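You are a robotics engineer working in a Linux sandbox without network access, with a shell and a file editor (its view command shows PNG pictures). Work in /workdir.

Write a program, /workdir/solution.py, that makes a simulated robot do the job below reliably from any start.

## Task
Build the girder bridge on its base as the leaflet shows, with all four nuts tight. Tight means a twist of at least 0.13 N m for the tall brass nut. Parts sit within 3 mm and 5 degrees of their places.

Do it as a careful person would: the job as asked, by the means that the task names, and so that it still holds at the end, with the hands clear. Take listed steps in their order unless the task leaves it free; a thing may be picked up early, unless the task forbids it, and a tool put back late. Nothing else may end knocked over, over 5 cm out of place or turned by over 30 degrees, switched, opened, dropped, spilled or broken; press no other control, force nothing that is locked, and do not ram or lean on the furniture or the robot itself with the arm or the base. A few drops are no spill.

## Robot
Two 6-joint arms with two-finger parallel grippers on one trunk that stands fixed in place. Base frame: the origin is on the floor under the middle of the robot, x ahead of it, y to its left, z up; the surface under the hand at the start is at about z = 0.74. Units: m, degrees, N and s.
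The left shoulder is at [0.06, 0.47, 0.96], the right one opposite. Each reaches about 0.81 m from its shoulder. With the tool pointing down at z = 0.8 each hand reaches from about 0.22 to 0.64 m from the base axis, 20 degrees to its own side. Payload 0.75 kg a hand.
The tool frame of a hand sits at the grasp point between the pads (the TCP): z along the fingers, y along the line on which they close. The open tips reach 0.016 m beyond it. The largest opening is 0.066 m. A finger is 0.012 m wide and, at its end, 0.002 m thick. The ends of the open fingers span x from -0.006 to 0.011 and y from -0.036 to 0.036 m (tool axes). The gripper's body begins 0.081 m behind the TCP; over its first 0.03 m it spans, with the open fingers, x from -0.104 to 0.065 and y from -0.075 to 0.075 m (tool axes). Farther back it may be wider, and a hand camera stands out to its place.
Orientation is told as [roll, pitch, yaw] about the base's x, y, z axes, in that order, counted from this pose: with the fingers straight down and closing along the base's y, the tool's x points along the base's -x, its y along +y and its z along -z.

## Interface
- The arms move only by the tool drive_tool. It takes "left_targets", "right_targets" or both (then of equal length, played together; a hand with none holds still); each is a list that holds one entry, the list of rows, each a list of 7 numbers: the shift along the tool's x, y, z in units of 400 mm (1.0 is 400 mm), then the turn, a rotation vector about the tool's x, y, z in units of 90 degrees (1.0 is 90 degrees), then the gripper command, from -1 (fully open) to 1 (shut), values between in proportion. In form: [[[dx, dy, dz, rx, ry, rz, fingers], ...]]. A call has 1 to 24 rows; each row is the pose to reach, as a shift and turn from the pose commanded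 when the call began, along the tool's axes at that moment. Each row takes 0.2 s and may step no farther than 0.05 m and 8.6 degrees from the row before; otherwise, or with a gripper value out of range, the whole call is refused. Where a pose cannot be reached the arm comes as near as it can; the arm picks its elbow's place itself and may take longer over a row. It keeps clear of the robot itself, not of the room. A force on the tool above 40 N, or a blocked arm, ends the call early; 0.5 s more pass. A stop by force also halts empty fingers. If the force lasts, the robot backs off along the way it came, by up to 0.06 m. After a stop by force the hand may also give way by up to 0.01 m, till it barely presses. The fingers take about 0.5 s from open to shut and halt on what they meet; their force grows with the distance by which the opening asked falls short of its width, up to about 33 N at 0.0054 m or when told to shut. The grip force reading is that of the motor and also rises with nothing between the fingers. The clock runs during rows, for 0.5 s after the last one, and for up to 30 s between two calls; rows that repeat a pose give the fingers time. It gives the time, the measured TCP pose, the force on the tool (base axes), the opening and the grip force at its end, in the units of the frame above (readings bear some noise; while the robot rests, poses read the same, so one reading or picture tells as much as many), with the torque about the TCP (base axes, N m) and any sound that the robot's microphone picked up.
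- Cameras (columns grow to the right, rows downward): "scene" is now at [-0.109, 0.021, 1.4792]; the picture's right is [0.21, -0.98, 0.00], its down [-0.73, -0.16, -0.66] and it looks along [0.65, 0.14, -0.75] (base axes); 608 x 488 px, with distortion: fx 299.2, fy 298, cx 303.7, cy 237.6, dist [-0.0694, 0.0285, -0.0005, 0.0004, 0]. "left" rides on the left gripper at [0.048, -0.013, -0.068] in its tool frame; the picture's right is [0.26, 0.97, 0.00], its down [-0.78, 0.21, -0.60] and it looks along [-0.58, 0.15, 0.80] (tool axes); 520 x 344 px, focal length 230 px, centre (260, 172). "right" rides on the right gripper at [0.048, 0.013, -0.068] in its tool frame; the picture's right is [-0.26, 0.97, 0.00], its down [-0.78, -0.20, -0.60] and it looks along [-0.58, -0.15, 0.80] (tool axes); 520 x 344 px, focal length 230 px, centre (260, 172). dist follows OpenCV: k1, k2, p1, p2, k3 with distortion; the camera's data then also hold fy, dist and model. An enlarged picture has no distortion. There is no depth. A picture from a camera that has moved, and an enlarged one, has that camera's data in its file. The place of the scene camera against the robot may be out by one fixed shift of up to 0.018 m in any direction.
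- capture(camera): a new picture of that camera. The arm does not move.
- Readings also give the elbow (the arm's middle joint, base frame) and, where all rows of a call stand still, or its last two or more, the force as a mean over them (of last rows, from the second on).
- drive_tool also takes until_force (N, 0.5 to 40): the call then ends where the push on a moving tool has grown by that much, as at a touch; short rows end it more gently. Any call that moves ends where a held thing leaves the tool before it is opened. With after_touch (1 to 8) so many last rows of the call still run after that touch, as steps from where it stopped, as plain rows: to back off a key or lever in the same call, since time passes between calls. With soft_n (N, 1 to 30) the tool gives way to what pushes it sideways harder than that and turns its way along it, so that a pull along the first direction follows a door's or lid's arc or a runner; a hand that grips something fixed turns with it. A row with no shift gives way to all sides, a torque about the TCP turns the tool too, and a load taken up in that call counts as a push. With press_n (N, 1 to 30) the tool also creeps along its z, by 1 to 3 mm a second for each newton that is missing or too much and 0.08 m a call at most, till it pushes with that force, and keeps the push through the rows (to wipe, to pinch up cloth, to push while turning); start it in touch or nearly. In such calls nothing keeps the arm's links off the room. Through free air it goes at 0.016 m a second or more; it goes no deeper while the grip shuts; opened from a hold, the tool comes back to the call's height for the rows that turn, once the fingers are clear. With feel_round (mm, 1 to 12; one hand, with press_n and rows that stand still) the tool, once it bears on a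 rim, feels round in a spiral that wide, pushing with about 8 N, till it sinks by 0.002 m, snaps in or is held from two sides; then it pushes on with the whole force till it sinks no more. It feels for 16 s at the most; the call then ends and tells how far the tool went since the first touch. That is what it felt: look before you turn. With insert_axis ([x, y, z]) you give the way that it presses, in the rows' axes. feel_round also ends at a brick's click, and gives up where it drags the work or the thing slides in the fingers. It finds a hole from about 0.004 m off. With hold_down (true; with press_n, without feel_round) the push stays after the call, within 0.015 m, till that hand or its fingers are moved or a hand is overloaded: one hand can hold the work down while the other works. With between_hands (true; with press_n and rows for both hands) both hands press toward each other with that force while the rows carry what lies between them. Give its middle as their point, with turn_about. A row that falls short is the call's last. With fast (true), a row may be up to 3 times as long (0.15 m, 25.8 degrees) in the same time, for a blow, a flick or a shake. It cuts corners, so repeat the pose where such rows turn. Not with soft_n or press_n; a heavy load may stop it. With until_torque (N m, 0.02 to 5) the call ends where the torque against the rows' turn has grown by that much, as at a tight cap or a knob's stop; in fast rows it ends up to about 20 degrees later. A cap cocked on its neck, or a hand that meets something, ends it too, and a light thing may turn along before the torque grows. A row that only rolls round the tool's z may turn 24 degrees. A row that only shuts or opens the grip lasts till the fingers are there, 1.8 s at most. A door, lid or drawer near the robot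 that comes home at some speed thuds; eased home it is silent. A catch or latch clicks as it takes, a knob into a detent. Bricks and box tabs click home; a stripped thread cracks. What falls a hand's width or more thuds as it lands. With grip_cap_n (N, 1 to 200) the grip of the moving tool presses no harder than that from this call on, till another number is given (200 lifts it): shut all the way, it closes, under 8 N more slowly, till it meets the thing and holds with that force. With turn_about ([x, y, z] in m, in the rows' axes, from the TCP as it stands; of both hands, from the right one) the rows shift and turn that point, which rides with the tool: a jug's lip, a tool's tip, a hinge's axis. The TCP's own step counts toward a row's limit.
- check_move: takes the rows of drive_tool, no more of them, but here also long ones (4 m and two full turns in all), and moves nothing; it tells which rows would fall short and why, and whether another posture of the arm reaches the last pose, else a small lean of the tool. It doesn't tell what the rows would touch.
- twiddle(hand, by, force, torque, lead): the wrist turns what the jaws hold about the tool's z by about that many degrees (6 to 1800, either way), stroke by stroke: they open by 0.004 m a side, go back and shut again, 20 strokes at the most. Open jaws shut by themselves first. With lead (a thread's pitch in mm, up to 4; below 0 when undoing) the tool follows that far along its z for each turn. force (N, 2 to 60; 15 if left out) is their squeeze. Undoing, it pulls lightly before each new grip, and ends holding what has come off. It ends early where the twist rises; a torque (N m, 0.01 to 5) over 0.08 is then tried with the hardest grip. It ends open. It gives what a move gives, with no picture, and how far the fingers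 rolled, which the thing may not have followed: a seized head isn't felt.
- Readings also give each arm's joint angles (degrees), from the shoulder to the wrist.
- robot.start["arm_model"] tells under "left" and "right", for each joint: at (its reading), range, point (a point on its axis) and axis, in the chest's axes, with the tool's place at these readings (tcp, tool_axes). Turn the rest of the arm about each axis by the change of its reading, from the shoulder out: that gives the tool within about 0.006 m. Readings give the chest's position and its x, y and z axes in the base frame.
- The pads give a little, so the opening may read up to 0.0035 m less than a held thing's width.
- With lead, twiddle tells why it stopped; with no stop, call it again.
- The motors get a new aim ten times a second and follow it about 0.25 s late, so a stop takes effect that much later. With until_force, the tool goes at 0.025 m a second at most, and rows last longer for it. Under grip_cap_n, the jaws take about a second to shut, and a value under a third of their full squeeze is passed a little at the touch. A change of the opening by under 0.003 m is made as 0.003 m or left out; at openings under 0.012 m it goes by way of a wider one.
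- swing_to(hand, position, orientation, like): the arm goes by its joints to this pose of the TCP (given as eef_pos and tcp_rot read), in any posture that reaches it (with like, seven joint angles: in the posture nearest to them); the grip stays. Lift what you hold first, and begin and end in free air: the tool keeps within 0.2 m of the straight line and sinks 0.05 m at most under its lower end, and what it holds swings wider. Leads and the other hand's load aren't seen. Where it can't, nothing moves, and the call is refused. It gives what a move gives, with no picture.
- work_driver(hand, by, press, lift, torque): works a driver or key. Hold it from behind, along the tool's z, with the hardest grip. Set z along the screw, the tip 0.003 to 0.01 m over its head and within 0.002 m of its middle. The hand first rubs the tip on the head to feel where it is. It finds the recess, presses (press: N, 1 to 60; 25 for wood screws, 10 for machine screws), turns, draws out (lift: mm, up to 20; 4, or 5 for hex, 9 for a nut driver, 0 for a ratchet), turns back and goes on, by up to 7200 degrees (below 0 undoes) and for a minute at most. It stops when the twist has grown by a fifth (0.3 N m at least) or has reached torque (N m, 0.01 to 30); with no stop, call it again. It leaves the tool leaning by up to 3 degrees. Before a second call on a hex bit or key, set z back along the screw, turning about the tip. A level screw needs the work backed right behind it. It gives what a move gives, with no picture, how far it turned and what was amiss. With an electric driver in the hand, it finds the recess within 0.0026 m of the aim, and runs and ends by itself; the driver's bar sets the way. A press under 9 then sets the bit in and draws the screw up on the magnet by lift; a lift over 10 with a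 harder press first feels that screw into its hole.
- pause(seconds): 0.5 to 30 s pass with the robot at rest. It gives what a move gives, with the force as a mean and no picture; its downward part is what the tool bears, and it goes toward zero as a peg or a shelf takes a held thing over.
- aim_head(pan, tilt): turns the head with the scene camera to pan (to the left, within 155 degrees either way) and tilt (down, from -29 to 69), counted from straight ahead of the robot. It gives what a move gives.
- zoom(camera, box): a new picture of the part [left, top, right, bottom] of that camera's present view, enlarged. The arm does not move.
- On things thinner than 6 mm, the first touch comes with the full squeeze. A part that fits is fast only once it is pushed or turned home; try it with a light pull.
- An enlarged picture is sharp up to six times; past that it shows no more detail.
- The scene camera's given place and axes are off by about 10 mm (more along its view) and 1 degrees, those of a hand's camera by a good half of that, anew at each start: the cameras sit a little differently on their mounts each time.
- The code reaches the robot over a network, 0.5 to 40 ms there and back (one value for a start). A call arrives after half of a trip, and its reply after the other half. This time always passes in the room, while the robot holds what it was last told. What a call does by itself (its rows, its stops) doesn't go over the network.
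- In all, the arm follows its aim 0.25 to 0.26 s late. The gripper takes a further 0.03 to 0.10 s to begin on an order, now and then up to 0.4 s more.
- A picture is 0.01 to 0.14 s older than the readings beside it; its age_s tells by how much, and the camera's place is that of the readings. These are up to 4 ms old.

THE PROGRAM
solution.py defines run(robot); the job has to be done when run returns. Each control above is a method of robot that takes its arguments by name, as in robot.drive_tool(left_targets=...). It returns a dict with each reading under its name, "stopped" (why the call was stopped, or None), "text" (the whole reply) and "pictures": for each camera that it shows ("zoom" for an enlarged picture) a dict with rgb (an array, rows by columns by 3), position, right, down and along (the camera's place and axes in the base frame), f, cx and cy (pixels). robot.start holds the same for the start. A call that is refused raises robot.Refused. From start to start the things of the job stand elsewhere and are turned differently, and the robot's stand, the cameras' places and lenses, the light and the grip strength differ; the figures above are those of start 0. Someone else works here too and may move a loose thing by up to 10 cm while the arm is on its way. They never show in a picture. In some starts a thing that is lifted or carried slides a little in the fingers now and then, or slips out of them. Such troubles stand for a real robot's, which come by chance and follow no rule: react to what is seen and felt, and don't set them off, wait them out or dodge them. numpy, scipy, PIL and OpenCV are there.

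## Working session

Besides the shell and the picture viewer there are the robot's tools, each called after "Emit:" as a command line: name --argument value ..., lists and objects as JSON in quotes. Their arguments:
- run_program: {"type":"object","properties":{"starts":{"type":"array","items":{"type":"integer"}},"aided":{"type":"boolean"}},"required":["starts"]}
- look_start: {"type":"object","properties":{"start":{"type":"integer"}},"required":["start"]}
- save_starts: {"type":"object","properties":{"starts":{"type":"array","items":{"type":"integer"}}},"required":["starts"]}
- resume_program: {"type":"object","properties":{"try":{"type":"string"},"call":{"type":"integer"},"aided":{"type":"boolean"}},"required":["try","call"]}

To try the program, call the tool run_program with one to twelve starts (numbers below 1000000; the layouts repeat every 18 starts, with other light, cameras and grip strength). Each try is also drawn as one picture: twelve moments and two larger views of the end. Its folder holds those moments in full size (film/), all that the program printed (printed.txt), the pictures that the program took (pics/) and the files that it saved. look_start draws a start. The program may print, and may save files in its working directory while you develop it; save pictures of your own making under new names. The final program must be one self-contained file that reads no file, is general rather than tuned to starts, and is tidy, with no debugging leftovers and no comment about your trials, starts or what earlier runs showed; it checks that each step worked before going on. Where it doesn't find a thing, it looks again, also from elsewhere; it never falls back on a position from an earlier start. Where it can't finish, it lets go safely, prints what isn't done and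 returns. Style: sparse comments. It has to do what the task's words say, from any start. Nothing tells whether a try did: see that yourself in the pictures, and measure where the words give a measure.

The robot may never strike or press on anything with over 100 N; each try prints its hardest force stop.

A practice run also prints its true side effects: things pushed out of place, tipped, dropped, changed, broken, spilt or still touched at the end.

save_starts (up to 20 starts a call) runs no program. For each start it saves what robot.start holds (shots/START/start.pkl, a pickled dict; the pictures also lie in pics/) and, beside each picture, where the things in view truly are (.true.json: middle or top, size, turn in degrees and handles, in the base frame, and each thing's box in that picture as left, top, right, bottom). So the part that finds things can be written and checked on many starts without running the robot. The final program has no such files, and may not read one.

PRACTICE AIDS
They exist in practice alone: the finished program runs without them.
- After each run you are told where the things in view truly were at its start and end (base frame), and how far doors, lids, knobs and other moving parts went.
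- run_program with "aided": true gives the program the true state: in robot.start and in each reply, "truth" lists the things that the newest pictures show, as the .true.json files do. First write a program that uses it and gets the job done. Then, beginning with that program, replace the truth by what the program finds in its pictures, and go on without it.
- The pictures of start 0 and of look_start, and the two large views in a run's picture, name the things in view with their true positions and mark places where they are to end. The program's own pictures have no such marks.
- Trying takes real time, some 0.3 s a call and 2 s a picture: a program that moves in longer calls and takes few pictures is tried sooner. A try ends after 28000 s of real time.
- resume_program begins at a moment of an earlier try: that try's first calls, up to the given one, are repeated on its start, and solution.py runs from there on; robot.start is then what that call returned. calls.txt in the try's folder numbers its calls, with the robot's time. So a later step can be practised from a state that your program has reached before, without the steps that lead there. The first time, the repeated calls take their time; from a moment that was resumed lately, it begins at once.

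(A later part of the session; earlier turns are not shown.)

```bash
cd /workdir; awk '/MOVE deck/{f=1} f' runs/018_start0/log.txt | cut -c1-170 | head -48; echo; grep -v "locate\|CHECK" runs/018_start15/log.txt | cut -c1-150 | head -50
```

```text
[343 499s o58] MOVE deck r lean -22 pad [-15.    0.    6.7] c 4.3=2.9+0.1 drop 0 [415.  -19.9]->[535.5 -27.2 793.1] SEAT
[347 509s o59] locate deck 0.78 [ 0.3  0.3  0.1 -0.  -0.   0. ]
[347 509s o59]  align 3.89 [ 4.5  1.8  1.8 -0.3  0.8  0.2] 81.98
[349 512s o60] locate deck 0.82 [ 0.   0.2  0.3 -0.  -0.   0. ]
[349 512s o60]  align 1.09 [-0.9 -0.9 -0.8  0.2 -0.6 -0.2] 81.94
[350 513s o60]  down [ 1.  -0.2 -0.6  0.1 -0.   0.1] [ 0.2 -1.2  0.2]
[351 514s o60]  width 50.10 50.80 32.70
[353 516s o63]  inspect [('d', 0.85)] [-8.3 -0.7  5.   0.8  1.2  0.4] base None
[357 521s o78]  inspect [('d', 0.68), ('b', 0.51)] [-3.1  0.5  0.1 -0.8 -1.2 -0.4] base [-1.4 -0.8 -0.2 -0.1 -0.  -0.2]
[358 527s o78]  over False 2.89 -3.39 0.61 [-2.8 -0.2 -2.8  0.6] [0.2, -0.5, -0.2, 0.0, -0.2, -0.2] 47.21
[359 532s o78]  over False 0.74 -0.50 0.16 [ 0.6 -0.   0.6 -0.5] [0.3, -0.9, -0.0, 0.3, -0.5, 0.0] 47.34
[360 536s o78]  over False 2.01 0.47 0.22 [1.5 0.3 1.5 1.4] [0.3, -0.9, -0.1, 0.4, -0.3, -0.1] 46.58
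[361 540s o78]  over False 0.99 -0.55 0.06 [0.5 0.3 0.5 0.8] [0.2, -1.1, 0.3, 0.3, -0.6, -0.1] 47.17
[363 540s o93]  inspect [('d', 0.74), ('b', 0.53), ('g', 1.0), ('g', 0.74)] [-0. -0. -0.  0.  0. -0.] base [ 1.5  0.5  1.6 -0.1 -0.2  0.3]
[363 540s o93]  over True 2.25 -1.74 0.21 [1.9 1.1 1.9 0.6] [0.2, -1.1, 0.3, 0.3, -0.6, -0.1] 46.87
[364 547s o93]  over False 1.05 -0.17 0.12 [-0.9  0.5 -0.9 -0.3] [0.2, -1.2, 0.5, 0.3, -0.8, -0.1] 47.11
[365 551s o93]  over False 0.88 -3.71 0.19 [-0.8  0.2 -0.8  0.3] [0.2, -1.1, 0.3, 0.4, -0.6, -0.1] 46.75
[367 551s o108]  inspect [('d', 0.74), ('b', 0.54), ('g', 0.97), ('g', 0.71)] [-0.1 -0.  -0.2 -0.1  0.1  0. ] base [ 0.3  0.  -0.7  0.  -0.1 -0.1]
[367 551s o108]  over True 0.98 -3.21 0.40 [-0.7  0.2 -0.7  0.7] [0.2, -1.1, 0.3, 0.4, -0.6, -0.1] 46.72
[369 556s o108]  sink 8.91 13.86 [2.9, 0.9, 11.1]
[372 559s o123]  inspect [('d', 0.72), ('b', 0.51), ('g', 1.0), ('g', 0.58)] [0.1 0.  0.1 0.1 1.  0. ] base [-0.2 -0.1  0.3 -0.  -0.   0. ]
[372 559s o123]  in 5.48 0.30 0.97 [1.8, -0.4, 10.1]
[374 567s o123]  over False 1.21 -0.23 0.16 [-0.9  0.9 -0.9  0.1] [0.2, -1.1, 0.3, 0.4, -0.6, -0.1] 48.23
[375 571s o123]  over False 1.55 -0.23 0.16 [-0.5 -0.7 -0.5 -1.5] [0.2, -0.9, -0.1, 0.5, -0.5, -0.4] 47.38
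[376 576s o123]  over False 0.87 -0.97 0.14 [-0.4  0.6 -0.4  0.8] [0.2, -1.1, 0.2, 0.6, -0.6, -0.6] 48.53
[377 580s o123]  over False 0.88 0.98 0.15 [0.4 0.1 0.4 0.8] [0.2, -1.0, -0.2, 0.6, -0.3, -0.5] 47.71
[379 580s o138]  inspect [('d', 0.72), ('b', 0.51), ('g', 0.82), ('g', 0.42)] [-0.  -0.  -0.  -0.1 -0.9  0. ] base [ 0.1  0.2  0.3  0.1  0.  -0. ]
[379 580s o138]  over True 0.87 2.49 0.84 [ 0.7 -0.1  0.7  0.6] [0.2, -1.0, -0.2, 0.6, -0.3, -0.5] 47.45
[380 586s o138]  over False 0.81 1.46 0.32 [0.8 0.  0.8 0.3] [0.2, -1.0, -0.0, 0.6, -0.4, -0.5] 46.83
[382 586s o153]  inspect [('d', 0.74), ('b', 0.51), ('g', 1.0), ('g', 0.52)] [-0. -0.  0. -0.  0. -0.] base [-0.2 -0.3 -0.2  0.   0.  -0. ]
[382 586s o153]  over True 0.99 1.50 0.36 [ 0.9 -0.4  0.9 -0.1] [0.2, -1.0, -0.0, 0.6, -0.4, -0.5] 46.66
[383 592s o153]  over False 0.81 1.04 0.17 [ 0.1 -0.3  0.1 -0.8] [0.2, -1.0, 0.0, 0.5, -0.5, -0.4] 47.10
[385 592s o168]  inspect [('d', 0.72), ('b', 0.51), ('g', 0.85), ('g', 0.72)] [ 0.9  0.   1.8 -0.   2.6 -0.1] base [ 0.1  0.1  0.   0.   0.  -0. ]
[385 592s o168]  over True 0.68 1.59 2.41 [ 0.1 -0.5 -0.1 -0.7] [0.2, -1.0, 0.0, 0.5, -0.5, -0.4] 46.85
[386 599s o168]  over False 1.69 -0.76 0.12 [-0.3  0.  -0.3  1.7] [0.2, -1.1, 0.1, 0.4, -0.5, -0.4] 50.38
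[387 603s o168]  over False 1.12 -1.00 0.12 [-0.1  0.6 -0.1  1.1] [0.2, -1.1, 0.1, 0.4, -0.5, -0.2] 50.39
[389 603s o183]  inspect [('d', 0.75), ('b', 0.53), ('g', 0.92), ('g', 0.64)] [ 0.  -0.   0.1  0.1 -0.6  0. ] base [ 0.  -0.1  0.1 -0.  -0.1  0. ]
[389 603s o183]  over True 1.10 0.25 0.61 [0.  0.7 0.  1.1] [0.2, -1.1, 0.1, 0.4, -0.5, -0.2] 50.27
[390 607s o183]  sink 9.62 8.67 [-13.3, -9.2, 8.3]
[393 610s o198]  inspect [('d', 0.7), ('b', 0.51), ('g', 1.0), ('g', 0.66)] [-0.   0.  -0.1 -0.1  1.2 -0. ] base [-0.1  0.3 -0.2  0.   0.  -0. ]
[393 610s o198]  in 3.45 0.12 0.52 [3.0, 1.4, 7.0]
[395 618s o198]  over False 1.33 0.96 0.18 [-0.4 -1.1 -0.4 -1.3] [0.2, -1.1, 0.1, 0.4, -0.5, -0.2] 50.30
[396 622s o198]  over False 1.06 0.46 0.17 [-0.6  0.5 -0.6  0.9] [0.2, -1.3, 0.6, 0.7, -0.8, -0.4] 51.50
[397 626s o198]  over False 1.08 -1.70 0.03 [-0.6  0.9 -0.6  0.4] [0.3, -1.0, 0.2, 0.5, -0.6, -0.2] 51.47
[398 631s o198]  over False 1.63 1.24 0.17 [0.8 0.4 0.8 1.4] [0.2, -1.0, -0.1, 0.5, -0.3, -0.2] 50.71
[400 631s o213]  inspect [('d', 0.73), ('b', 0.53), ('g', 0.82), ('g', 0.5)] [-0.  -0.   0.   0.1 -0.9  0. ] base [ 0.1 -0.3  0.5 -0.1  0.   0. ]
[400 631s o213]  over True 1.53 2.87 0.97 [1.2 0.4 1.1 1. ] [0.2, -1.0, -0.1, 0.5, -0.3, -0.2] 50.60
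[401 637s o213]  over False 1.62 0.91 0.16 [-0.2 -0.3 -0.2 -1.6] [0.2, -1.0, -0.0, 0.4, -0.5, -0.1] 49.30

[10 3s o0] survey [ 523.1 -232.9] -89.57 missing [0, 0, 0, 0, 0, 1]
[41 48s o15] calibrated [0.1, 0.2, 0.2, -0.3, -0.4, -0.7] [-2.5 -6.7  2.1  0.2 -0.3 -0.4] [ 4.  -2.1 -3.5  0.1  0.1  0.1] missing [0, 0, 0, 0, 0, 0]
[74 102s o15] calibrated [-0.1, -0.1, -0.0, 1.1, 0.5, -1.3] [-5.7 -6.9  0.7 -0.   0.1 -0.5] [-2.4  0.8 -0.4 -0.3  0.2 -0.1] missing [0, 0, 0, 0, 0, 0]
[74 102s o15] MOVE pier r lean -38 pad [-2.   0.  27.7] c 2.2=0.1+0.3 drop 0 [351.2 177. ]->[ 560.4 -131.   755.6] SEAT
[78 114s o16]  align 1.93 [ 4.8 -1.5  4.3  0.3  0.4 -0.1] 40.55
[80 117s o17]  align 1.33 [-0.3  1.3 -0.8 -0.3  0.1 -0.1] 40.28
[82 120s o17]  down [ 2.6  0.8  0.1 -0.2  0.7 -0.4] [-1.6 -1.2 -1.6]
[83 121s o17]  width 19.10 22.00 32.40
[85 123s o18]  inspect [('p', 1.0)] [-2.8 -0.3  1.1  0.7 -0.  -0.3] base None
[89 129s o19]  inspect [('p', 1.0), ('b', 0.87)] [ 0.1  0.  -0.1  0.2  0.2  0.2] base [ 1.3 -0.3  0.9  0.   0.1  0. ]
[90 131s o19]  over False 1.76 -2.62 0.36 [-1.7  0.5] [0.2, -0.5, -0.2, 0.0, -0.2, -0.2] 69.82
[91 134s o19]  over False 0.59 1.79 0.31 [ 0.1 -0.6] [0.2, -0.5, -0.5, 0.2, -0.0, -0.1] 69.53
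[93 134s o20]  inspect [('p', 1.0), ('b', 1.0)] [-0.   0.   0.1  0.2 -0.   0.3] base [ 0.5  0.6  0.9 -0.   0.1  0.4]
[93 134s o20]  over True 0.69 0.83 0.42 [ 0.6 -0.4] [0.2, -0.5, -0.5, 0.2, -0.0, -0.1] 69.64
[94 137s o20]  over False 0.84 -0.02 0.04 [ 0.5 -0.7] [0.2, -0.3, -0.7, 0.1, 0.1, 0.1] 68.90
[95 140s o20]  over False 0.55 -0.29 0.28 [-0.5 -0.2] [0.2, -0.4, -0.6, 0.1, 0.1, -0.0] 68.86
[97 140s o21]  inspect [('p', 1.0), ('b', 1.0)] [ 0.   0.  -0.   0.1  0.   0.2] base [0.5 0.2 0.3 0.  0.  0.1]
[97 140s o21]  over True 0.21 -0.51 0.23 [0.1 0.2] [0.2, -0.4, -0.6, 0.1, 0.1, -0.0] 68.96
[98 143s o21]  sink 0.86 0.77 [2.4, 1.8, 3.6]
[100 143s o22]  inspect [('p', 1.0), ('b', 0.85)] [-0.   0.   0.1  0.2  0.   0.3] base [1.4 0.3 0.6 0.1 0.1 0.5]
[100 143s o22]  in 2.96 -10.91 0.17 [2.4, 1.8, 3.6]
[102 147s o22]  over False 1.66 0.07 0.11 [1.6 0.3] [0.2, -0.4, -0.6, 0.1, 0.1, -0.0] 69.10
[103 150s o22]  over False 0.84 0.37 0.46 [ 0.7 -0.5] [0.1, -0.5, -0.3, 0.2, -0.0, -0.3] 69.68
[104 153s o22]  over False 2.13 -1.01 0.49 [-1.9 -0.9] [0.1, -0.4, -0.6, 0.2, 0.3, -0.1] 69.11
[105 156s o22]  over False 1.03 -0.36 0.22 [ 0.5 -0.9] [0.2, -0.4, -0.4, 0.4, 0.1, -0.3] 69.17
[107 156s o23]  inspect [('p', 1.0), ('b', 0.94)] [-0.   0.  -0.   0.3 -1.2  0.3] base [-0.5 -1.2 -0.7 -0.  -0.   0.1]
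[107 156s o23]  over True 2.37 0.49 1.46 [ 0.7 -2.3] [0.2, -0.4, -0.4, 0.4, 0.1, -0.3] 69.28
[108 159s o23]  over False 0.98 0.43 0.31 [-0.5 -0.8] [0.2, -0.5, -0.4, 0.3, 0.1, -0.2] 68.28
[109 162s o23]  over False 0.58 -0.71 0.25 [0.5 0.2] [0.2, -0.5, -0.3, 0.5, -0.1, -0.4] 68.41
[111 162s o24]  inspect [('p', 1.0), ('b', 0.92)] [-0.   0.   0.1  0.2  0.1  0.3] base [-0.7 -0.  -0.  -0.  -0.  -0.2]
[111 162s o24]  over True 0.61 -0.71 0.25 [-0.1  0.6] [0.2, -0.5, -0.3, 0.5, -0.1, -0.4] 68.62
[113 165s o24]  sink 0.53 2.53 [2.6, 2.1, 3.1]
[115 165s o25]  inspect [('p', 1.0), ('b', 0.88)] [-0.   0.1  0.   0.2 -1.2  0.3] base [1.  1.9 0.1 0.1 0.1 1. ]
[115 165s o25]  in 2.74 -10.45 1.36 [2.6, 2.1, 3.1]
[117 170s o25]  over False 0.90 -2.11 0.45 [-0.6  0.7] [0.2, -0.5, -0.3, 0.5, -0.1, -0.4] 67.25
[118 173s o25]  over False 2.96 2.37 0.57 [ 1.8 -2.4] [0.4, -0.7, -0.3, 0.3, -0.4, -0.2] 66.95
[119 176s o25]  over False 1.22 0.39 0.15 [ 1.2 -0.2] [0.3, -0.6, -0.2, 0.5, -0.2, -0.3] 67.25
[120 179s o25]  over False 0.88 0.71 0.12 [0.7 0.6] [0.3, -0.6, -0.2, 0.5, -0.1, -0.3] 67.34
[122 179s o26]  inspect [('p', 1.0), ('b', 0.95)] [-0.2  0.   0.3  0.4 -2.6  0.4] base [-0.9 -2.4  0.8 -0.  -0.1 -0. ]
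[122 179s o26]  over True 2.50 0.28 2.82 [ 2.  -1.5] [0.3, -0.6, -0.2, 0.5, -0.1, -0.3] 67.46
[123 182s o26]  over False 1.86 0.14 0.21 [1.7 0.7] [0.3, -0.5, -0.3, 0.4, -0.1, -0.2] 64.96
[124 185s o26]  over False 1.49 0.26 0.30 [1.5 0.2] [0.2, -0.6, -0.2, 0.3, -0.2, -0.3] 65.60
[125 188s o26]  over False 0.62 -0.67 0.12 [ 0.6 -0. ] [0.2, -0.5, -0.3, 0.3, -0.1, -0.2] 65.27
[127 188s o27]  inspect [('p', 1.0), ('b', 0.97)] [ 0.   0.  -0.1  0.2 -0.1  0.3] base [ 0.2  0.   0.1 -0.1 -0.  -0. ]
[127 188s o27]  over True 0.86 -0.63 0.20 [0.8 0.3] [0.2, -0.5, -0.3, 0.3, -0.1, -0.2] 65.39
[129 191s o27]  sink 0.43 2.12 [2.3, 2.1, 3.3]
[131 191s o28]  inspect [('p', 1.0), ('b', 0.97)] [-0.1  0.   0.1  0.2 -1.3  0.4] base [ 0.3 -0.   0.2 -0.1  0.1  0.2]
[131 191s o28]  in 2.96 -10.65 1.77 [2.3, 2.1, 3.3]
[133 196s o28]  over False 0.72 0.60 0.21 [-0.6 -0.4] [0.2, -0.5, -0.3, 0.3, -0.1, -0.2] 63.51
[134 199s o28]  over False 1.36 0.12 0.38 [ 1.1 -0.8] [0.3, -0.6, -0.0, 0.3, -0.5, -0.2] 64.11
```

```bash
cd /workdir; cat build.sh; wc -l src/*; cat src/a_kin.py src/b_vision.py
```

```text
#!/bin/bash
cd /workdir && cat src/*.py > bridge.py && python -m py_compile bridge.py
  118 src/a_kin.py
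  301 src/b_vision.py
  126 src/c_parts.py
  181 src/d_room.py
  283 src/e_arm.py
  146 src/f_plan.py
  212 src/g_hands.py
   68 src/h_job.py
 1435 total
"""Builds the girder bridge: finds the parts, calibrates both arms on the base, seats each part by sight, runs the nuts down."""
from itertools import product

import cv2
import numpy as np
from scipy import ndimage
from scipy.optimize import least_squares
from scipy.spatial import ConvexHull
from scipy.spatial.transform import Rotation as Rot

MM, DEG = 0.001, np.pi / 180
TABLE = 0.74


class Trouble(Exception):
    """A step did not work out."""


# ---------------------------------------------------------------- poses and arm kinematics

DOWN = np.diag([-1.0, 1.0, -1.0])
FLANGE = np.array([[0.0, 0, 1], [0, 1, 0], [-1, 0, 0]])
UPPER_ARM, KINK, FOREARM, HAND = np.hypot(0.06, 0.3), np.arctan2(0.06, 0.3), 0.3, 0.1998


def spin(axis, angle):
    c, s = np.cos(angle), np.sin(angle)
    i, j = (axis + 1) % 3, (axis + 2) % 3
    R = np.zeros(np.shape(angle) + (3, 3))
    R[..., axis, axis] = 1
    R[..., i, i] = R[..., j, j] = c
    R[..., j, i], R[..., i, j] = s, -s
    return R


def pose(R=np.eye(3), p=(0, 0, 0)):
    R, p = np.asarray(R, float), np.asarray(p, float)
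    T = np.zeros(np.broadcast_shapes(R.shape[:-2], p.shape[:-1]) + (4, 4))
    T[..., :3, :3], T[..., :3, 3], T[..., 3, 3] = R, p, 1
    return T


def flat(x, y, z, yaw=0.0):
    return pose(spin(2, yaw), np.stack(np.broadcast_arrays(x, y, z), -1))


def up(height):
    return flat(0, 0, height)


def heading(T):
    return np.arctan2(T[..., 1, 0], T[..., 0, 0])


def inv(T):
    Rt = np.swapaxes(T[..., :3, :3], -1, -2)
    return pose(Rt, -(Rt @ T[..., :3, 3:])[..., 0])


def apply(T, P):
    if np.ndim(P) == 1:
        return T[..., :3, :3] @ P + T[..., :3, 3]
    return P @ np.swapaxes(T[..., :3, :3], -1, -2) + T[..., None, :3, 3]


def place(balls, T):
    """Balls (x, y, z, radius) carried to each of these poses."""
    P = apply(T, balls[..., :3])
    return np.concatenate([P, np.broadcast_to(balls[..., 3:], P.shape[:-1] + (1,))], -1)


def offset(T):
    """A pose as six numbers: shift and rotation vector."""
    return np.concatenate([T[..., :3, 3], Rot.from_matrix(T[..., :3, :3]).as_rotvec()], -1)


def nudge(d):
    return pose(Rot.from_rotvec(d[..., 3:]).as_matrix(), d[..., :3])


def sigma(shift, turn):
    """Six standard deviations, from mm and degrees."""
    return np.r_[np.broadcast_to(shift, 3) * MM, np.broadcast_to(turn, 3) * DEG]


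def shoulder(side):
    return np.array([0.06, 0.47 * side, 0.96])


def elbow(q, side):
    R = spin(2, -side * q[..., 0]) @ spin(1, q[..., 1])
    return pose(R @ spin(1, q[..., 2] - np.pi / 2), shoulder(side) + R @ [0.06, 0, 0.3])


def forward(q, side):
    E = elbow(q, side)
    R = E[..., :3, :3] @ spin(0, -side * q[..., 3]) @ spin(1, q[..., 4]) @ spin(0, -side * q[..., 5]) @ FLANGE
    return pose(R, E[..., :3, 3] + FOREARM * E[..., :3, 0] + HAND * R[..., 2])


def inverse(T, side):
    """Joint angles with the elbow up and the wrist bent down; NaN out of reach."""
    w = T[..., :3, 3] - HAND * T[..., :3, 2] - shoulder(side)
    r = np.hypot(w[..., 0], w[..., 1])
    d = np.hypot(r, w[..., 2])
    with np.errstate(invalid='ignore'):
        lift = np.arccos((UPPER_ARM ** 2 + d * d - FOREARM ** 2) / (2 * UPPER_ARM * d))
        bend = np.arccos((UPPER_ARM ** 2 + FOREARM ** 2 - d * d) / (2 * UPPER_ARM * FOREARM))
    azimuth = np.arctan2(w[..., 1], w[..., 0])
    q2 = np.pi / 2 - np.arctan2(w[..., 2], r) - lift - KINK
    q3 = np.pi + KINK - bend
    M = np.swapaxes(spin(2, azimuth) @ spin(1, q2 + q3 - np.pi / 2), -1, -2) @ T[..., :3, :3] @ FLANGE.T
    q4 = np.arctan2(M[..., 1, 0], -M[..., 2, 0])
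    q5 = np.arccos(np.clip(M[..., 0, 0], -1, 1))
    q6 = np.arctan2(M[..., 0, 1], M[..., 0, 2])
    return np.stack([-side * azimuth, q2, q3, -side * q4, q5, -side * q6], -1)


# ---------------------------------------------------------------- fitting solid models to pictures

# hue (degrees), its tolerance, least and most saturation, in white-balanced log-chroma
COLOURS = {'teal': (-154, 22, 0.22, 2.0), 'wood': (-6, 16, 0.2, 0.75), 'cream': (-12, 28, 0.085, 0.33),
           'green': (-96, 24, 0.14, 2.0), 'blue': (172, 18, 0.25, 2.0), 'red': (34, 16, 0.3, 2.0),
           'yellow': (-23, 13, 0.5, 3.0), 'brass': (-15, 14, 0.27, 1.0), 'grey': None}
NAMES = list(COLOURS)
GREY = NAMES.index('grey')
OPPONENT = (np.array([[1, 0, -1], [1, -2, 1]]) / np.sqrt([[2], [6]])).T.astype(np.float32)


def box(x, y, z):
    x, y = [v if np.ndim(v) else (-v / 2, v / 2) for v in (x, y)]
    return np.array([(i, j, k) for i in x for j in y for k in z], float)


def lathe(rings, at=(0, 0), n=24):
    """Vertices of a turned solid from (diameter, height) rings; n = 6 gives a hexagon by its width across flats."""
    grow = 2 / np.sqrt(3) if n == 6 else 1 + (np.pi / n) ** 2 / 4
    return np.array([(at[0] + grow * d / 2 * np.cos(t), at[1] + grow * d / 2 * np.sin(t), z)
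                     for d, z in rings for t in np.arange(n) * 2 * np.pi / n])


class Shape:
    """Convex solids (vertices in mm, colour) with holes (solid, x, y, z0, z1, diameter), cut into short edges."""

    def __init__(self, solids, holes=(), step=2.0):
        rows, planes, self.first = [], [], []
        for i, (V, _) in enumerate(solids):
            hull = ConvexHull(V)
            eq = hull.equations
            self.first.append(sum(map(len, planes)))
            planes.append(np.unique(eq.round(6), axis=0))
            for f, (tri, near) in enumerate(zip(hull.simplices, hull.neighbors)):
                for j, g in enumerate(near):
                    bend = eq[f, :3] @ eq[g, :3]
                    if g > f and bend < 0.9999:
                        a, b = V[np.delete(tri, j)]
                        n = int(np.linalg.norm(b - a) / step) + 1
                        rows += [(*(a + (b - a) * (k + 0.5) / n), *(b - a) / n, *eq[f, :3], *eq[g, :3], 0, bend < 0.8, i)
                                 for k in range(n)]
        for i, x, y, z0, z1, d in holes:
            for t in np.arange(12) * np.pi / 6:
                c, s = np.cos(t), np.sin(t)
                rows += [(x + c * d / 2, y + s * d / 2, z, -s * d / 4, c * d / 4, 0, 0, 0, way, -c, -s, 0,
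                          (z1 - z0) / d, z1 - z0 > d, i) for z, way in ((z0, -1), (z1, 1))]
        E = np.array(rows, float)
        self.at, self.along, self.n1, self.n2 = E[:, :3] * MM, E[:, 3:6] * MM, E[:, 6:9], E[:, 9:12]
        self.depth, self.crease, self.owner = E[:, 12], E[:, 13] > 0, E[:, 14].astype(int)
        self.solids = [(V * MM, NAMES.index(colour)) for V, colour in solids]
        self.colour = np.array([colour for _, colour in self.solids])[self.owner]
        self.lot = np.arange(len(E)) * 0.6180339887 % 1
        self.planes = (np.vstack(planes) * [1, 1, 1, MM]).astype(np.float32)
        self.low, self.high = self.at.min(0), self.at.max(0)
        self.middle, self.radius = (self.low + self.high) / 2, np.linalg.norm(self.high - self.low) / 2
        self.corners = box(*zip(self.low, self.high))
        rim = self.at[self.depth == 0]
        self.skin = rim[np.unique((rim / (6 * MM)).round(), axis=0, return_index=True)[1]]

    def hides(self, P, eye, margin):
        """For each point and solid: does the solid stand between the point and the eye?"""
        N, d = self.planes[:, :3].T, self.planes[:, 3] - np.float32(margin)
        a, b = P.astype(np.float32) @ N + d, eye.astype(np.float32) @ N + d
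        with np.errstate(divide='ignore', invalid='ignore'):
            t = a / (a - b)
        enter = np.maximum.reduceat(np.where(a > 0, np.where(b > 0, 2, t), 0), self.first, axis=1)
        leave = np.minimum.reduceat(np.where(b > 0, t, 1), self.first, axis=1)
        return enter < leave


def sample(image, uv):
    return cv2.remap(image, np.float32(uv), None, cv2.INTER_LINEAR, borderMode=cv2.BORDER_REPLICATE)


class Picture:
    """An undistorted picture; `told` is the camera's pose as the robot gives it, `grey` the tint of the table."""

    def __init__(self, data, grey=None):
        self.f, self.centre = data['f'], np.array([data['cx'], data['cy']]) - 0.5
        U, _, V = np.linalg.svd(np.array([data['right'], data['down'], data['along']]).T)
        self.told = pose(U @ V, data['position'])
        self.rgb = cv2.GaussianBlur(np.asarray(data['rgb'], np.float32), (0, 0), 0.7)
        self.size = np.array(self.rgb.shape[1::-1])
        tint = np.log(self.rgb + 8) @ OPPONENT
        if grey is None:
            pale = tint[::3, ::3][self.rgb[::3, ::3].mean(2) > 55]
            grey = np.zeros(2)
            for width in (0.25, 0.1, 0.05):
                near = pale[np.linalg.norm(pale - grey, axis=1) < width]
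                grey = np.median(near, 0) if len(near) > 50 else grey
        self.grey = grey
        tint -= np.float32(grey)
        self.hue, self.sat = np.degrees(np.arctan2(tint[..., 1], tint[..., 0])), np.hypot(tint[..., 0], tint[..., 1])
        self.maps = {}

    def likeness(self, colour):
        if colour not in self.maps:
            if colour == GREY:
                m = np.clip((0.22 - self.sat) / 0.1, 0, 1)
            else:
                hue, tolerance, least, most = COLOURS[NAMES[colour]]
                m = 1 / (1 + np.square(np.square(((self.hue - hue + 180) % 360 - 180) / tolerance)))
                m *= np.clip((self.sat / least - 0.6) / 0.8, 0, 1) * np.clip((1.2 - self.sat / most) / 0.4, 0, 1)
                if NAMES[colour] == 'cream':  # overexposure washes it out
                    m = np.maximum(m, np.clip((self.rgb[..., :2].max(2) - 240) / 10, 0, 1) * self.likeness(GREY))
            self.maps[colour] = m.astype(np.float32)
        return self.maps[colour]

    def project(self, P):
        return self.f * P[..., :2] / np.maximum(P[..., 2:], 0.01) + self.centre

    def ground(self, cam, uv, height):
        """Where the rays through these pixels meet a level plane."""
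        ray = np.concatenate([(np.asarray(uv) - self.centre) / self.f, np.ones(np.shape(uv)[:-1] + (1,))], -1) @ cam[:3, :3].T
        return cam[:3, 3] + ray * (height - cam[2, 3]) / np.minimum(ray[..., 2:], -0.05)

    def edges(self, uv, normal, colour, outline, reach):
        """The three likeliest edges along each normal: offsets (px) and scores."""
        grid = uv[:, None] + np.arange(-reach - 4, reach + 5)[:, None] * normal[:, None]
        side = normal[:, None, ::-1] * [1.3, -1.3]
        rgb = sum(sample(self.rgb, grid + k * side) for k in (-1, 0, 1)) / 3
        d = rgb[:, 2:] - rgb[:, :-2]
        slope = np.sqrt(d.mean(2) ** 2 + 2 * ((d @ OPPONENT) ** 2).sum(2))
        like = np.zeros(grid.shape[:2], np.float32)
        for c in np.unique(colour):
            like[colour == c] = sample(self.likeness(c), grid[colour == c])
        g, before, after = slope[:, 3:-3], slope[:, 2:-4], slope[:, 4:-2]
        inner, outer = np.maximum(like[:, 2:-6], like[:, 1:-7]), np.minimum(like[:, 6:-2], like[:, 7:-1])
        strength = g / (g + 0.12 * rgb[:, 4:-4].mean(2) + 2)
        score = strength * inner * np.where((outline & (colour != GREY))[:, None], 1 - 0.8 * outer, 0.5)
        score *= (g >= before) & (g > after) & (strength > 0.2)
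        best = np.argsort(-score, 1)[:, :3]
        g, before, after, score = (np.take_along_axis(v, best, 1) for v in (g, before, after, score))
        return best - reach + np.clip((after - before) / (2 * (2 * g - before - after) + 1e-6), -0.5, 0.5), score


def stitch(tiles):
    """One picture from enlargements of the same view."""
    f = tiles[0]['f']
    spans = np.array([(np.array([(0, 0), t['rgb'].shape[1::-1]]) - [t['cx'], t['cy']]) * f / t['f'] for t in tiles])
    low = spans[:, 0].min(0)
    size = tuple(np.ceil(spans[:, 1].max(0) - low).astype(int))
    total = np.zeros(size[::-1] + (4,), np.float32)
    for tile, span in zip(tiles, spans):
        k = f / tile['f']
        weight = np.outer(*[np.minimum(np.arange(n) + 1, n - np.arange(n)).clip(0, 20) for n in tile['rgb'].shape[:2]])[..., None]
        total += cv2.warpAffine(np.float32(np.dstack([tile['rgb'] * weight, weight])), np.c_[k * np.eye(2), span[0] - low + (k - 1) / 2], size)
    return dict(tiles[0], rgb=total[..., :3] / np.maximum(total[..., 3:], 1e-6), cx=-low[0], cy=-low[1])


def chain(poses, links):
    T = np.eye(4)
    for link in links:
        T = T @ (poses[link] if isinstance(link, str) else link)
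    return T


def visible(pic, cam, shape, T, screens, holes=True, spacing=5.0):
    """Edge samples of a shape that the camera should see: index, pixel, outward normal, whether on the outline."""
    M = inv(cam) @ T
    eye = inv(M)[:3, 3]
    v = eye - shape.at
    far = np.linalg.norm(v, axis=1)
    a, b = (shape.n1 * v).sum(1) / far, (shape.n2 * v).sum(1) / far
    outline = (a * b < 0) & ((a > 0) | (-a * b >= shape.depth * (1 - a * a)))
    i = np.flatnonzero(outline | (shape.crease & (a > 0.15) & (b > 0.15)) if holes else outline & (shape.depth == 0))
    P = apply(M, shape.at[i])
    uv = pic.project(P)
    t = pic.project(P + 0.01 * shape.along[i] @ M[:3, :3].T) - uv
    keep = (P[:, 2] > 0.02) & np.all((uv > 4) & (uv < pic.size - 5), 1) & (shape.lot[i] * spacing < 100 * np.linalg.norm(t, axis=1))
    i, P, uv, t = i[keep], P[keep], uv[keep], t[keep]
    hidden = shape.hides(shape.at[i], eye, -0.1 * MM)
    hidden[np.arange(len(i)), shape.owner[i]] = False
    keep = ~hidden.any(1)
    X = apply(T, shape.at[i])
    sight = X - cam[:3, 3]
    sight /= np.linalg.norm(sight, axis=1, keepdims=True)
    for other, To, margin in screens:
        if To is not T:
            c = apply(To, other.middle) - cam[:3, 3]
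            k = np.flatnonzero(keep & (c @ c - (sight @ c) ** 2 < (other.radius + 0.01) ** 2))
            if len(k):
                back = inv(To)
                keep[k] = ~other.hides(apply(back, X[k]), apply(back, cam[:3, 3]), margin).any(1)
    i, P, uv, t = i[keep], P[keep], uv[keep], t[keep]
    normal = t[:, ::-1] * [1, -1] / np.linalg.norm(t, axis=1, keepdims=True)
    out = pic.project(P + 1e-4 * (shape.n1[i] + shape.n2[i]) @ M[:3, :3].T) - uv
    return i, uv, normal * np.where((out * normal).sum(1) < 0, -1, 1)[:, None], outline[i]


def fit(views, bodies, screens, poses, free, search):
    """Moves the free poses till the bodies' edges lie on the pictures' edges.

    A chain is a list of poses and of names in `poses`. views: (picture, chain); bodies: {name: (shape, chain)};
    screens: (shape, chain, margin), which only hide; free: {name: its prior's sigmas}; search: radii (mm), coarse to fine.
    Returns the poses, their covariances and, for each body, the share of its outline that was found.
    """
    start, poses = poses, dict(poses)
    slot = {name: slice(6 * k, 6 * k + 6) for k, name in enumerate(free)}
    prior = 1 / np.concatenate(list(free.values())) ** 2
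    for radius in search:
        placed = {name: chain(poses, links) for name, (_, links) in bodies.items()}
        blinds = [(shape, chain(poses, links), margin) for shape, links, margin in screens]
        blinds += [(bodies[name][0], T, -0.1 * MM) for name, T in placed.items()]
        blocks = []
        for pic, mount in views:
            cam = chain(poses, mount)
            for n, (name, (shape, links)) in enumerate(bodies.items()):
                i, uv, normal, outline = visible(pic, cam, shape, placed[name], blinds, radius < 3.5)
                if len(i) < 3:
                    continue
                X = apply(placed[name], shape.at[i])
                P = apply(inv(cam), X)
                reach = int(np.clip(pic.f * radius * MM / np.median(P[:, 2]), 3, 60))
                found, score = pic.edges(uv, normal, shape.colour[i], outline, reach)
                pull = np.c_[normal, -(normal * P[:, :2]).sum(1) / P[:, 2]] * (pic.f / P[:, 2:]) @ cam[:3, :3].T
                J = np.zeros((len(i), len(prior)))
                for sign, path in ((1, links), (-1, mount)):
                    for k, link in enumerate(path):
                        if isinstance(link, str) and link in slot:
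                            W = chain(poses, path[:k + 1])
                            J[:, slot[link]] += sign * np.c_[pull @ W[:3, :3], np.cross(X - W[:3, 3], pull) @ W[:3, :3]]
                telling = outline & (shape.depth[i] == 0)
                coloured = telling & (shape.colour[i] != GREY)
                telling = coloured if coloured.sum() > 12 else telling
                blocks.append((J, found, score, np.full(len(i), reach), np.full(len(i), 1 / (1 + len(i) / 60)), np.where(telling, n, -1)))
        if not blocks:
            return poses, {name: np.diag(free[name] ** 2) for name in free}, dict.fromkeys(bodies, 0.0)
        J, found, score, reach, share, owner = (np.concatenate(v) for v in zip(*blocks))
        drift = np.concatenate([offset(inv(start[name]) @ poses[name]) for name in free])
        step = np.zeros(len(prior))
        for shrink in (0.6, 0.6, 0.45, 0.35, 0.25, 0.2, 0.15, 0.15):
            width = np.maximum(reach * shrink, 0.7)[:, None]
            w = score * np.exp(-0.5 * ((found - (J @ step)[:, None]) / width) ** 2)
            w /= w.sum(1, keepdims=True) + 0.15
            w *= share[:, None] / (0.7 * width) ** 2
            H = (J.T * w.sum(1)) @ J + np.diag(prior)
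            step = np.linalg.solve(H, J.T @ (w * found).sum(1) - prior * drift)
        for name in free:
            poses[name] = poses[name] @ nudge(step[slot[name]])
    hit = ((np.abs(found - (J @ step)[:, None]) < np.maximum(1.5, 0.35 * reach)[:, None]) & (score > 0.05)).any(1)
    C = np.linalg.inv(H)
    return (poses, {name: C[slot[name], slot[name]] for name in free},
            {name: hit[owner == n].sum() / max((owner == n).sum(), 12) for n, name in enumerate(bodies)})


def paint(pic, cam, bodies, scale=1.0, whole=False):
    """Colour labels (-1 for none) of (shape, pose) bodies as the camera would see them, and the label image's corner."""
    solids = sorted(((apply(T, V), colour) for shape, T in bodies for V, colour in shape.solids), key=lambda s: s[0][:, 2].max())
    back = inv(cam)
    outlines = [((pic.project(apply(back, V)) + 0.5) * scale - 0.5, colour) for V, colour in solids if apply(back, V)[:, 2].min() > 0.005]
    corner, size = np.zeros(2, int), np.round(pic.size * scale).astype(int)
    if not whole and outlines:
        uv = np.vstack([uv for uv, _ in outlines]).clip(-size, 2 * size)
        corner = np.floor(uv.min(0)).astype(int) - 5
        size = np.ceil(uv.max(0)).astype(int) + 6 - corner
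    labels = np.full(size[::-1], -1, np.int16)
    for uv, colour in outlines:
        cv2.fillConvexPoly(labels, cv2.convexHull(np.int32((uv - corner).clip(-3e4, 3e4) * 16)), colour, cv2.LINE_8, 4)
    return labels, corner


def match(pic, cam, bodies, guesses, known, slack):
    """Slides the bodies' silhouette about each guessed pose, by up to `slack`; gives the best score and pose.

    `known` marks the pixels that other things are known to cover.
    """
    middle = apply(guesses[0] @ bodies[0][1], bodies[0][0].middle)
    per_metre = pic.f / max(apply(inv(cam), middle)[2], 0.03)
    scale = min(1.0, 40 / (per_metre * bodies[0][0].radius), 1000 / per_metre)
    pad = int(slack * per_metre * scale) + 1
    span = int(1.6 * bodies[0][0].radius * per_metre * scale) + pad + 8
    origin = ((pic.project(apply(inv(cam), middle)) + 0.5) * scale).astype(int) - span
    warp = np.c_[scale * np.eye(2), (scale - 1) / 2 - origin]
    covered = cv2.warpAffine(known, warp, (2 * span, 2 * span), borderValue=1).astype(np.float32)
    colours = {colour for shape, _ in bodies for _, colour in shape.solids} - {GREY}
    like = {c: cv2.warpAffine(pic.likeness(c), warp, (2 * span, 2 * span)) * (1 - covered) for c in colours | {GREY}}
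    strange = np.maximum(1 - covered - like[GREY], sum(like[c] for c in colours))
    best = (-1.0, guesses[0])
    for T in guesses:
        labels, corner = paint(pic, cam, [(shape, T @ at) for shape, at in bodies], scale)
        inside = (labels >= 0) & (labels != GREY)
        ring = cv2.dilate(np.uint8(inside), np.ones((11, 11))) > cv2.dilate(np.uint8(labels >= 0), np.ones((3, 3)))
        u, v = corner - origin - pad
        window = np.s_[v:v + labels.shape[0] + 2 * pad, u:u + labels.shape[1] + 2 * pad]
        if min(u, v) < 0 or max(window[0].stop, window[1].stop) > 2 * span or not inside.any():
            continue

        def total(image, template):
            return cv2.matchTemplate(image[window], np.float32(template), cv2.TM_CCORR)

        score = sum(total(like[c], labels == c) for c in colours) / (inside.sum() - 0.75 * total(covered, inside))
        score -= 0.7 * total(strange, ring) / ring.sum()
        _, top, _, at = cv2.minMaxLoc(score)
        if top > best[0]:
            here = apply(T @ bodies[0][1], bodies[0][0].middle)
            there = pic.ground(cam, pic.project(apply(inv(cam), here)) + (np.array(at) - pad) / scale, here[2])
            best = (top, pose(p=there - here) @ T)
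    return best
```

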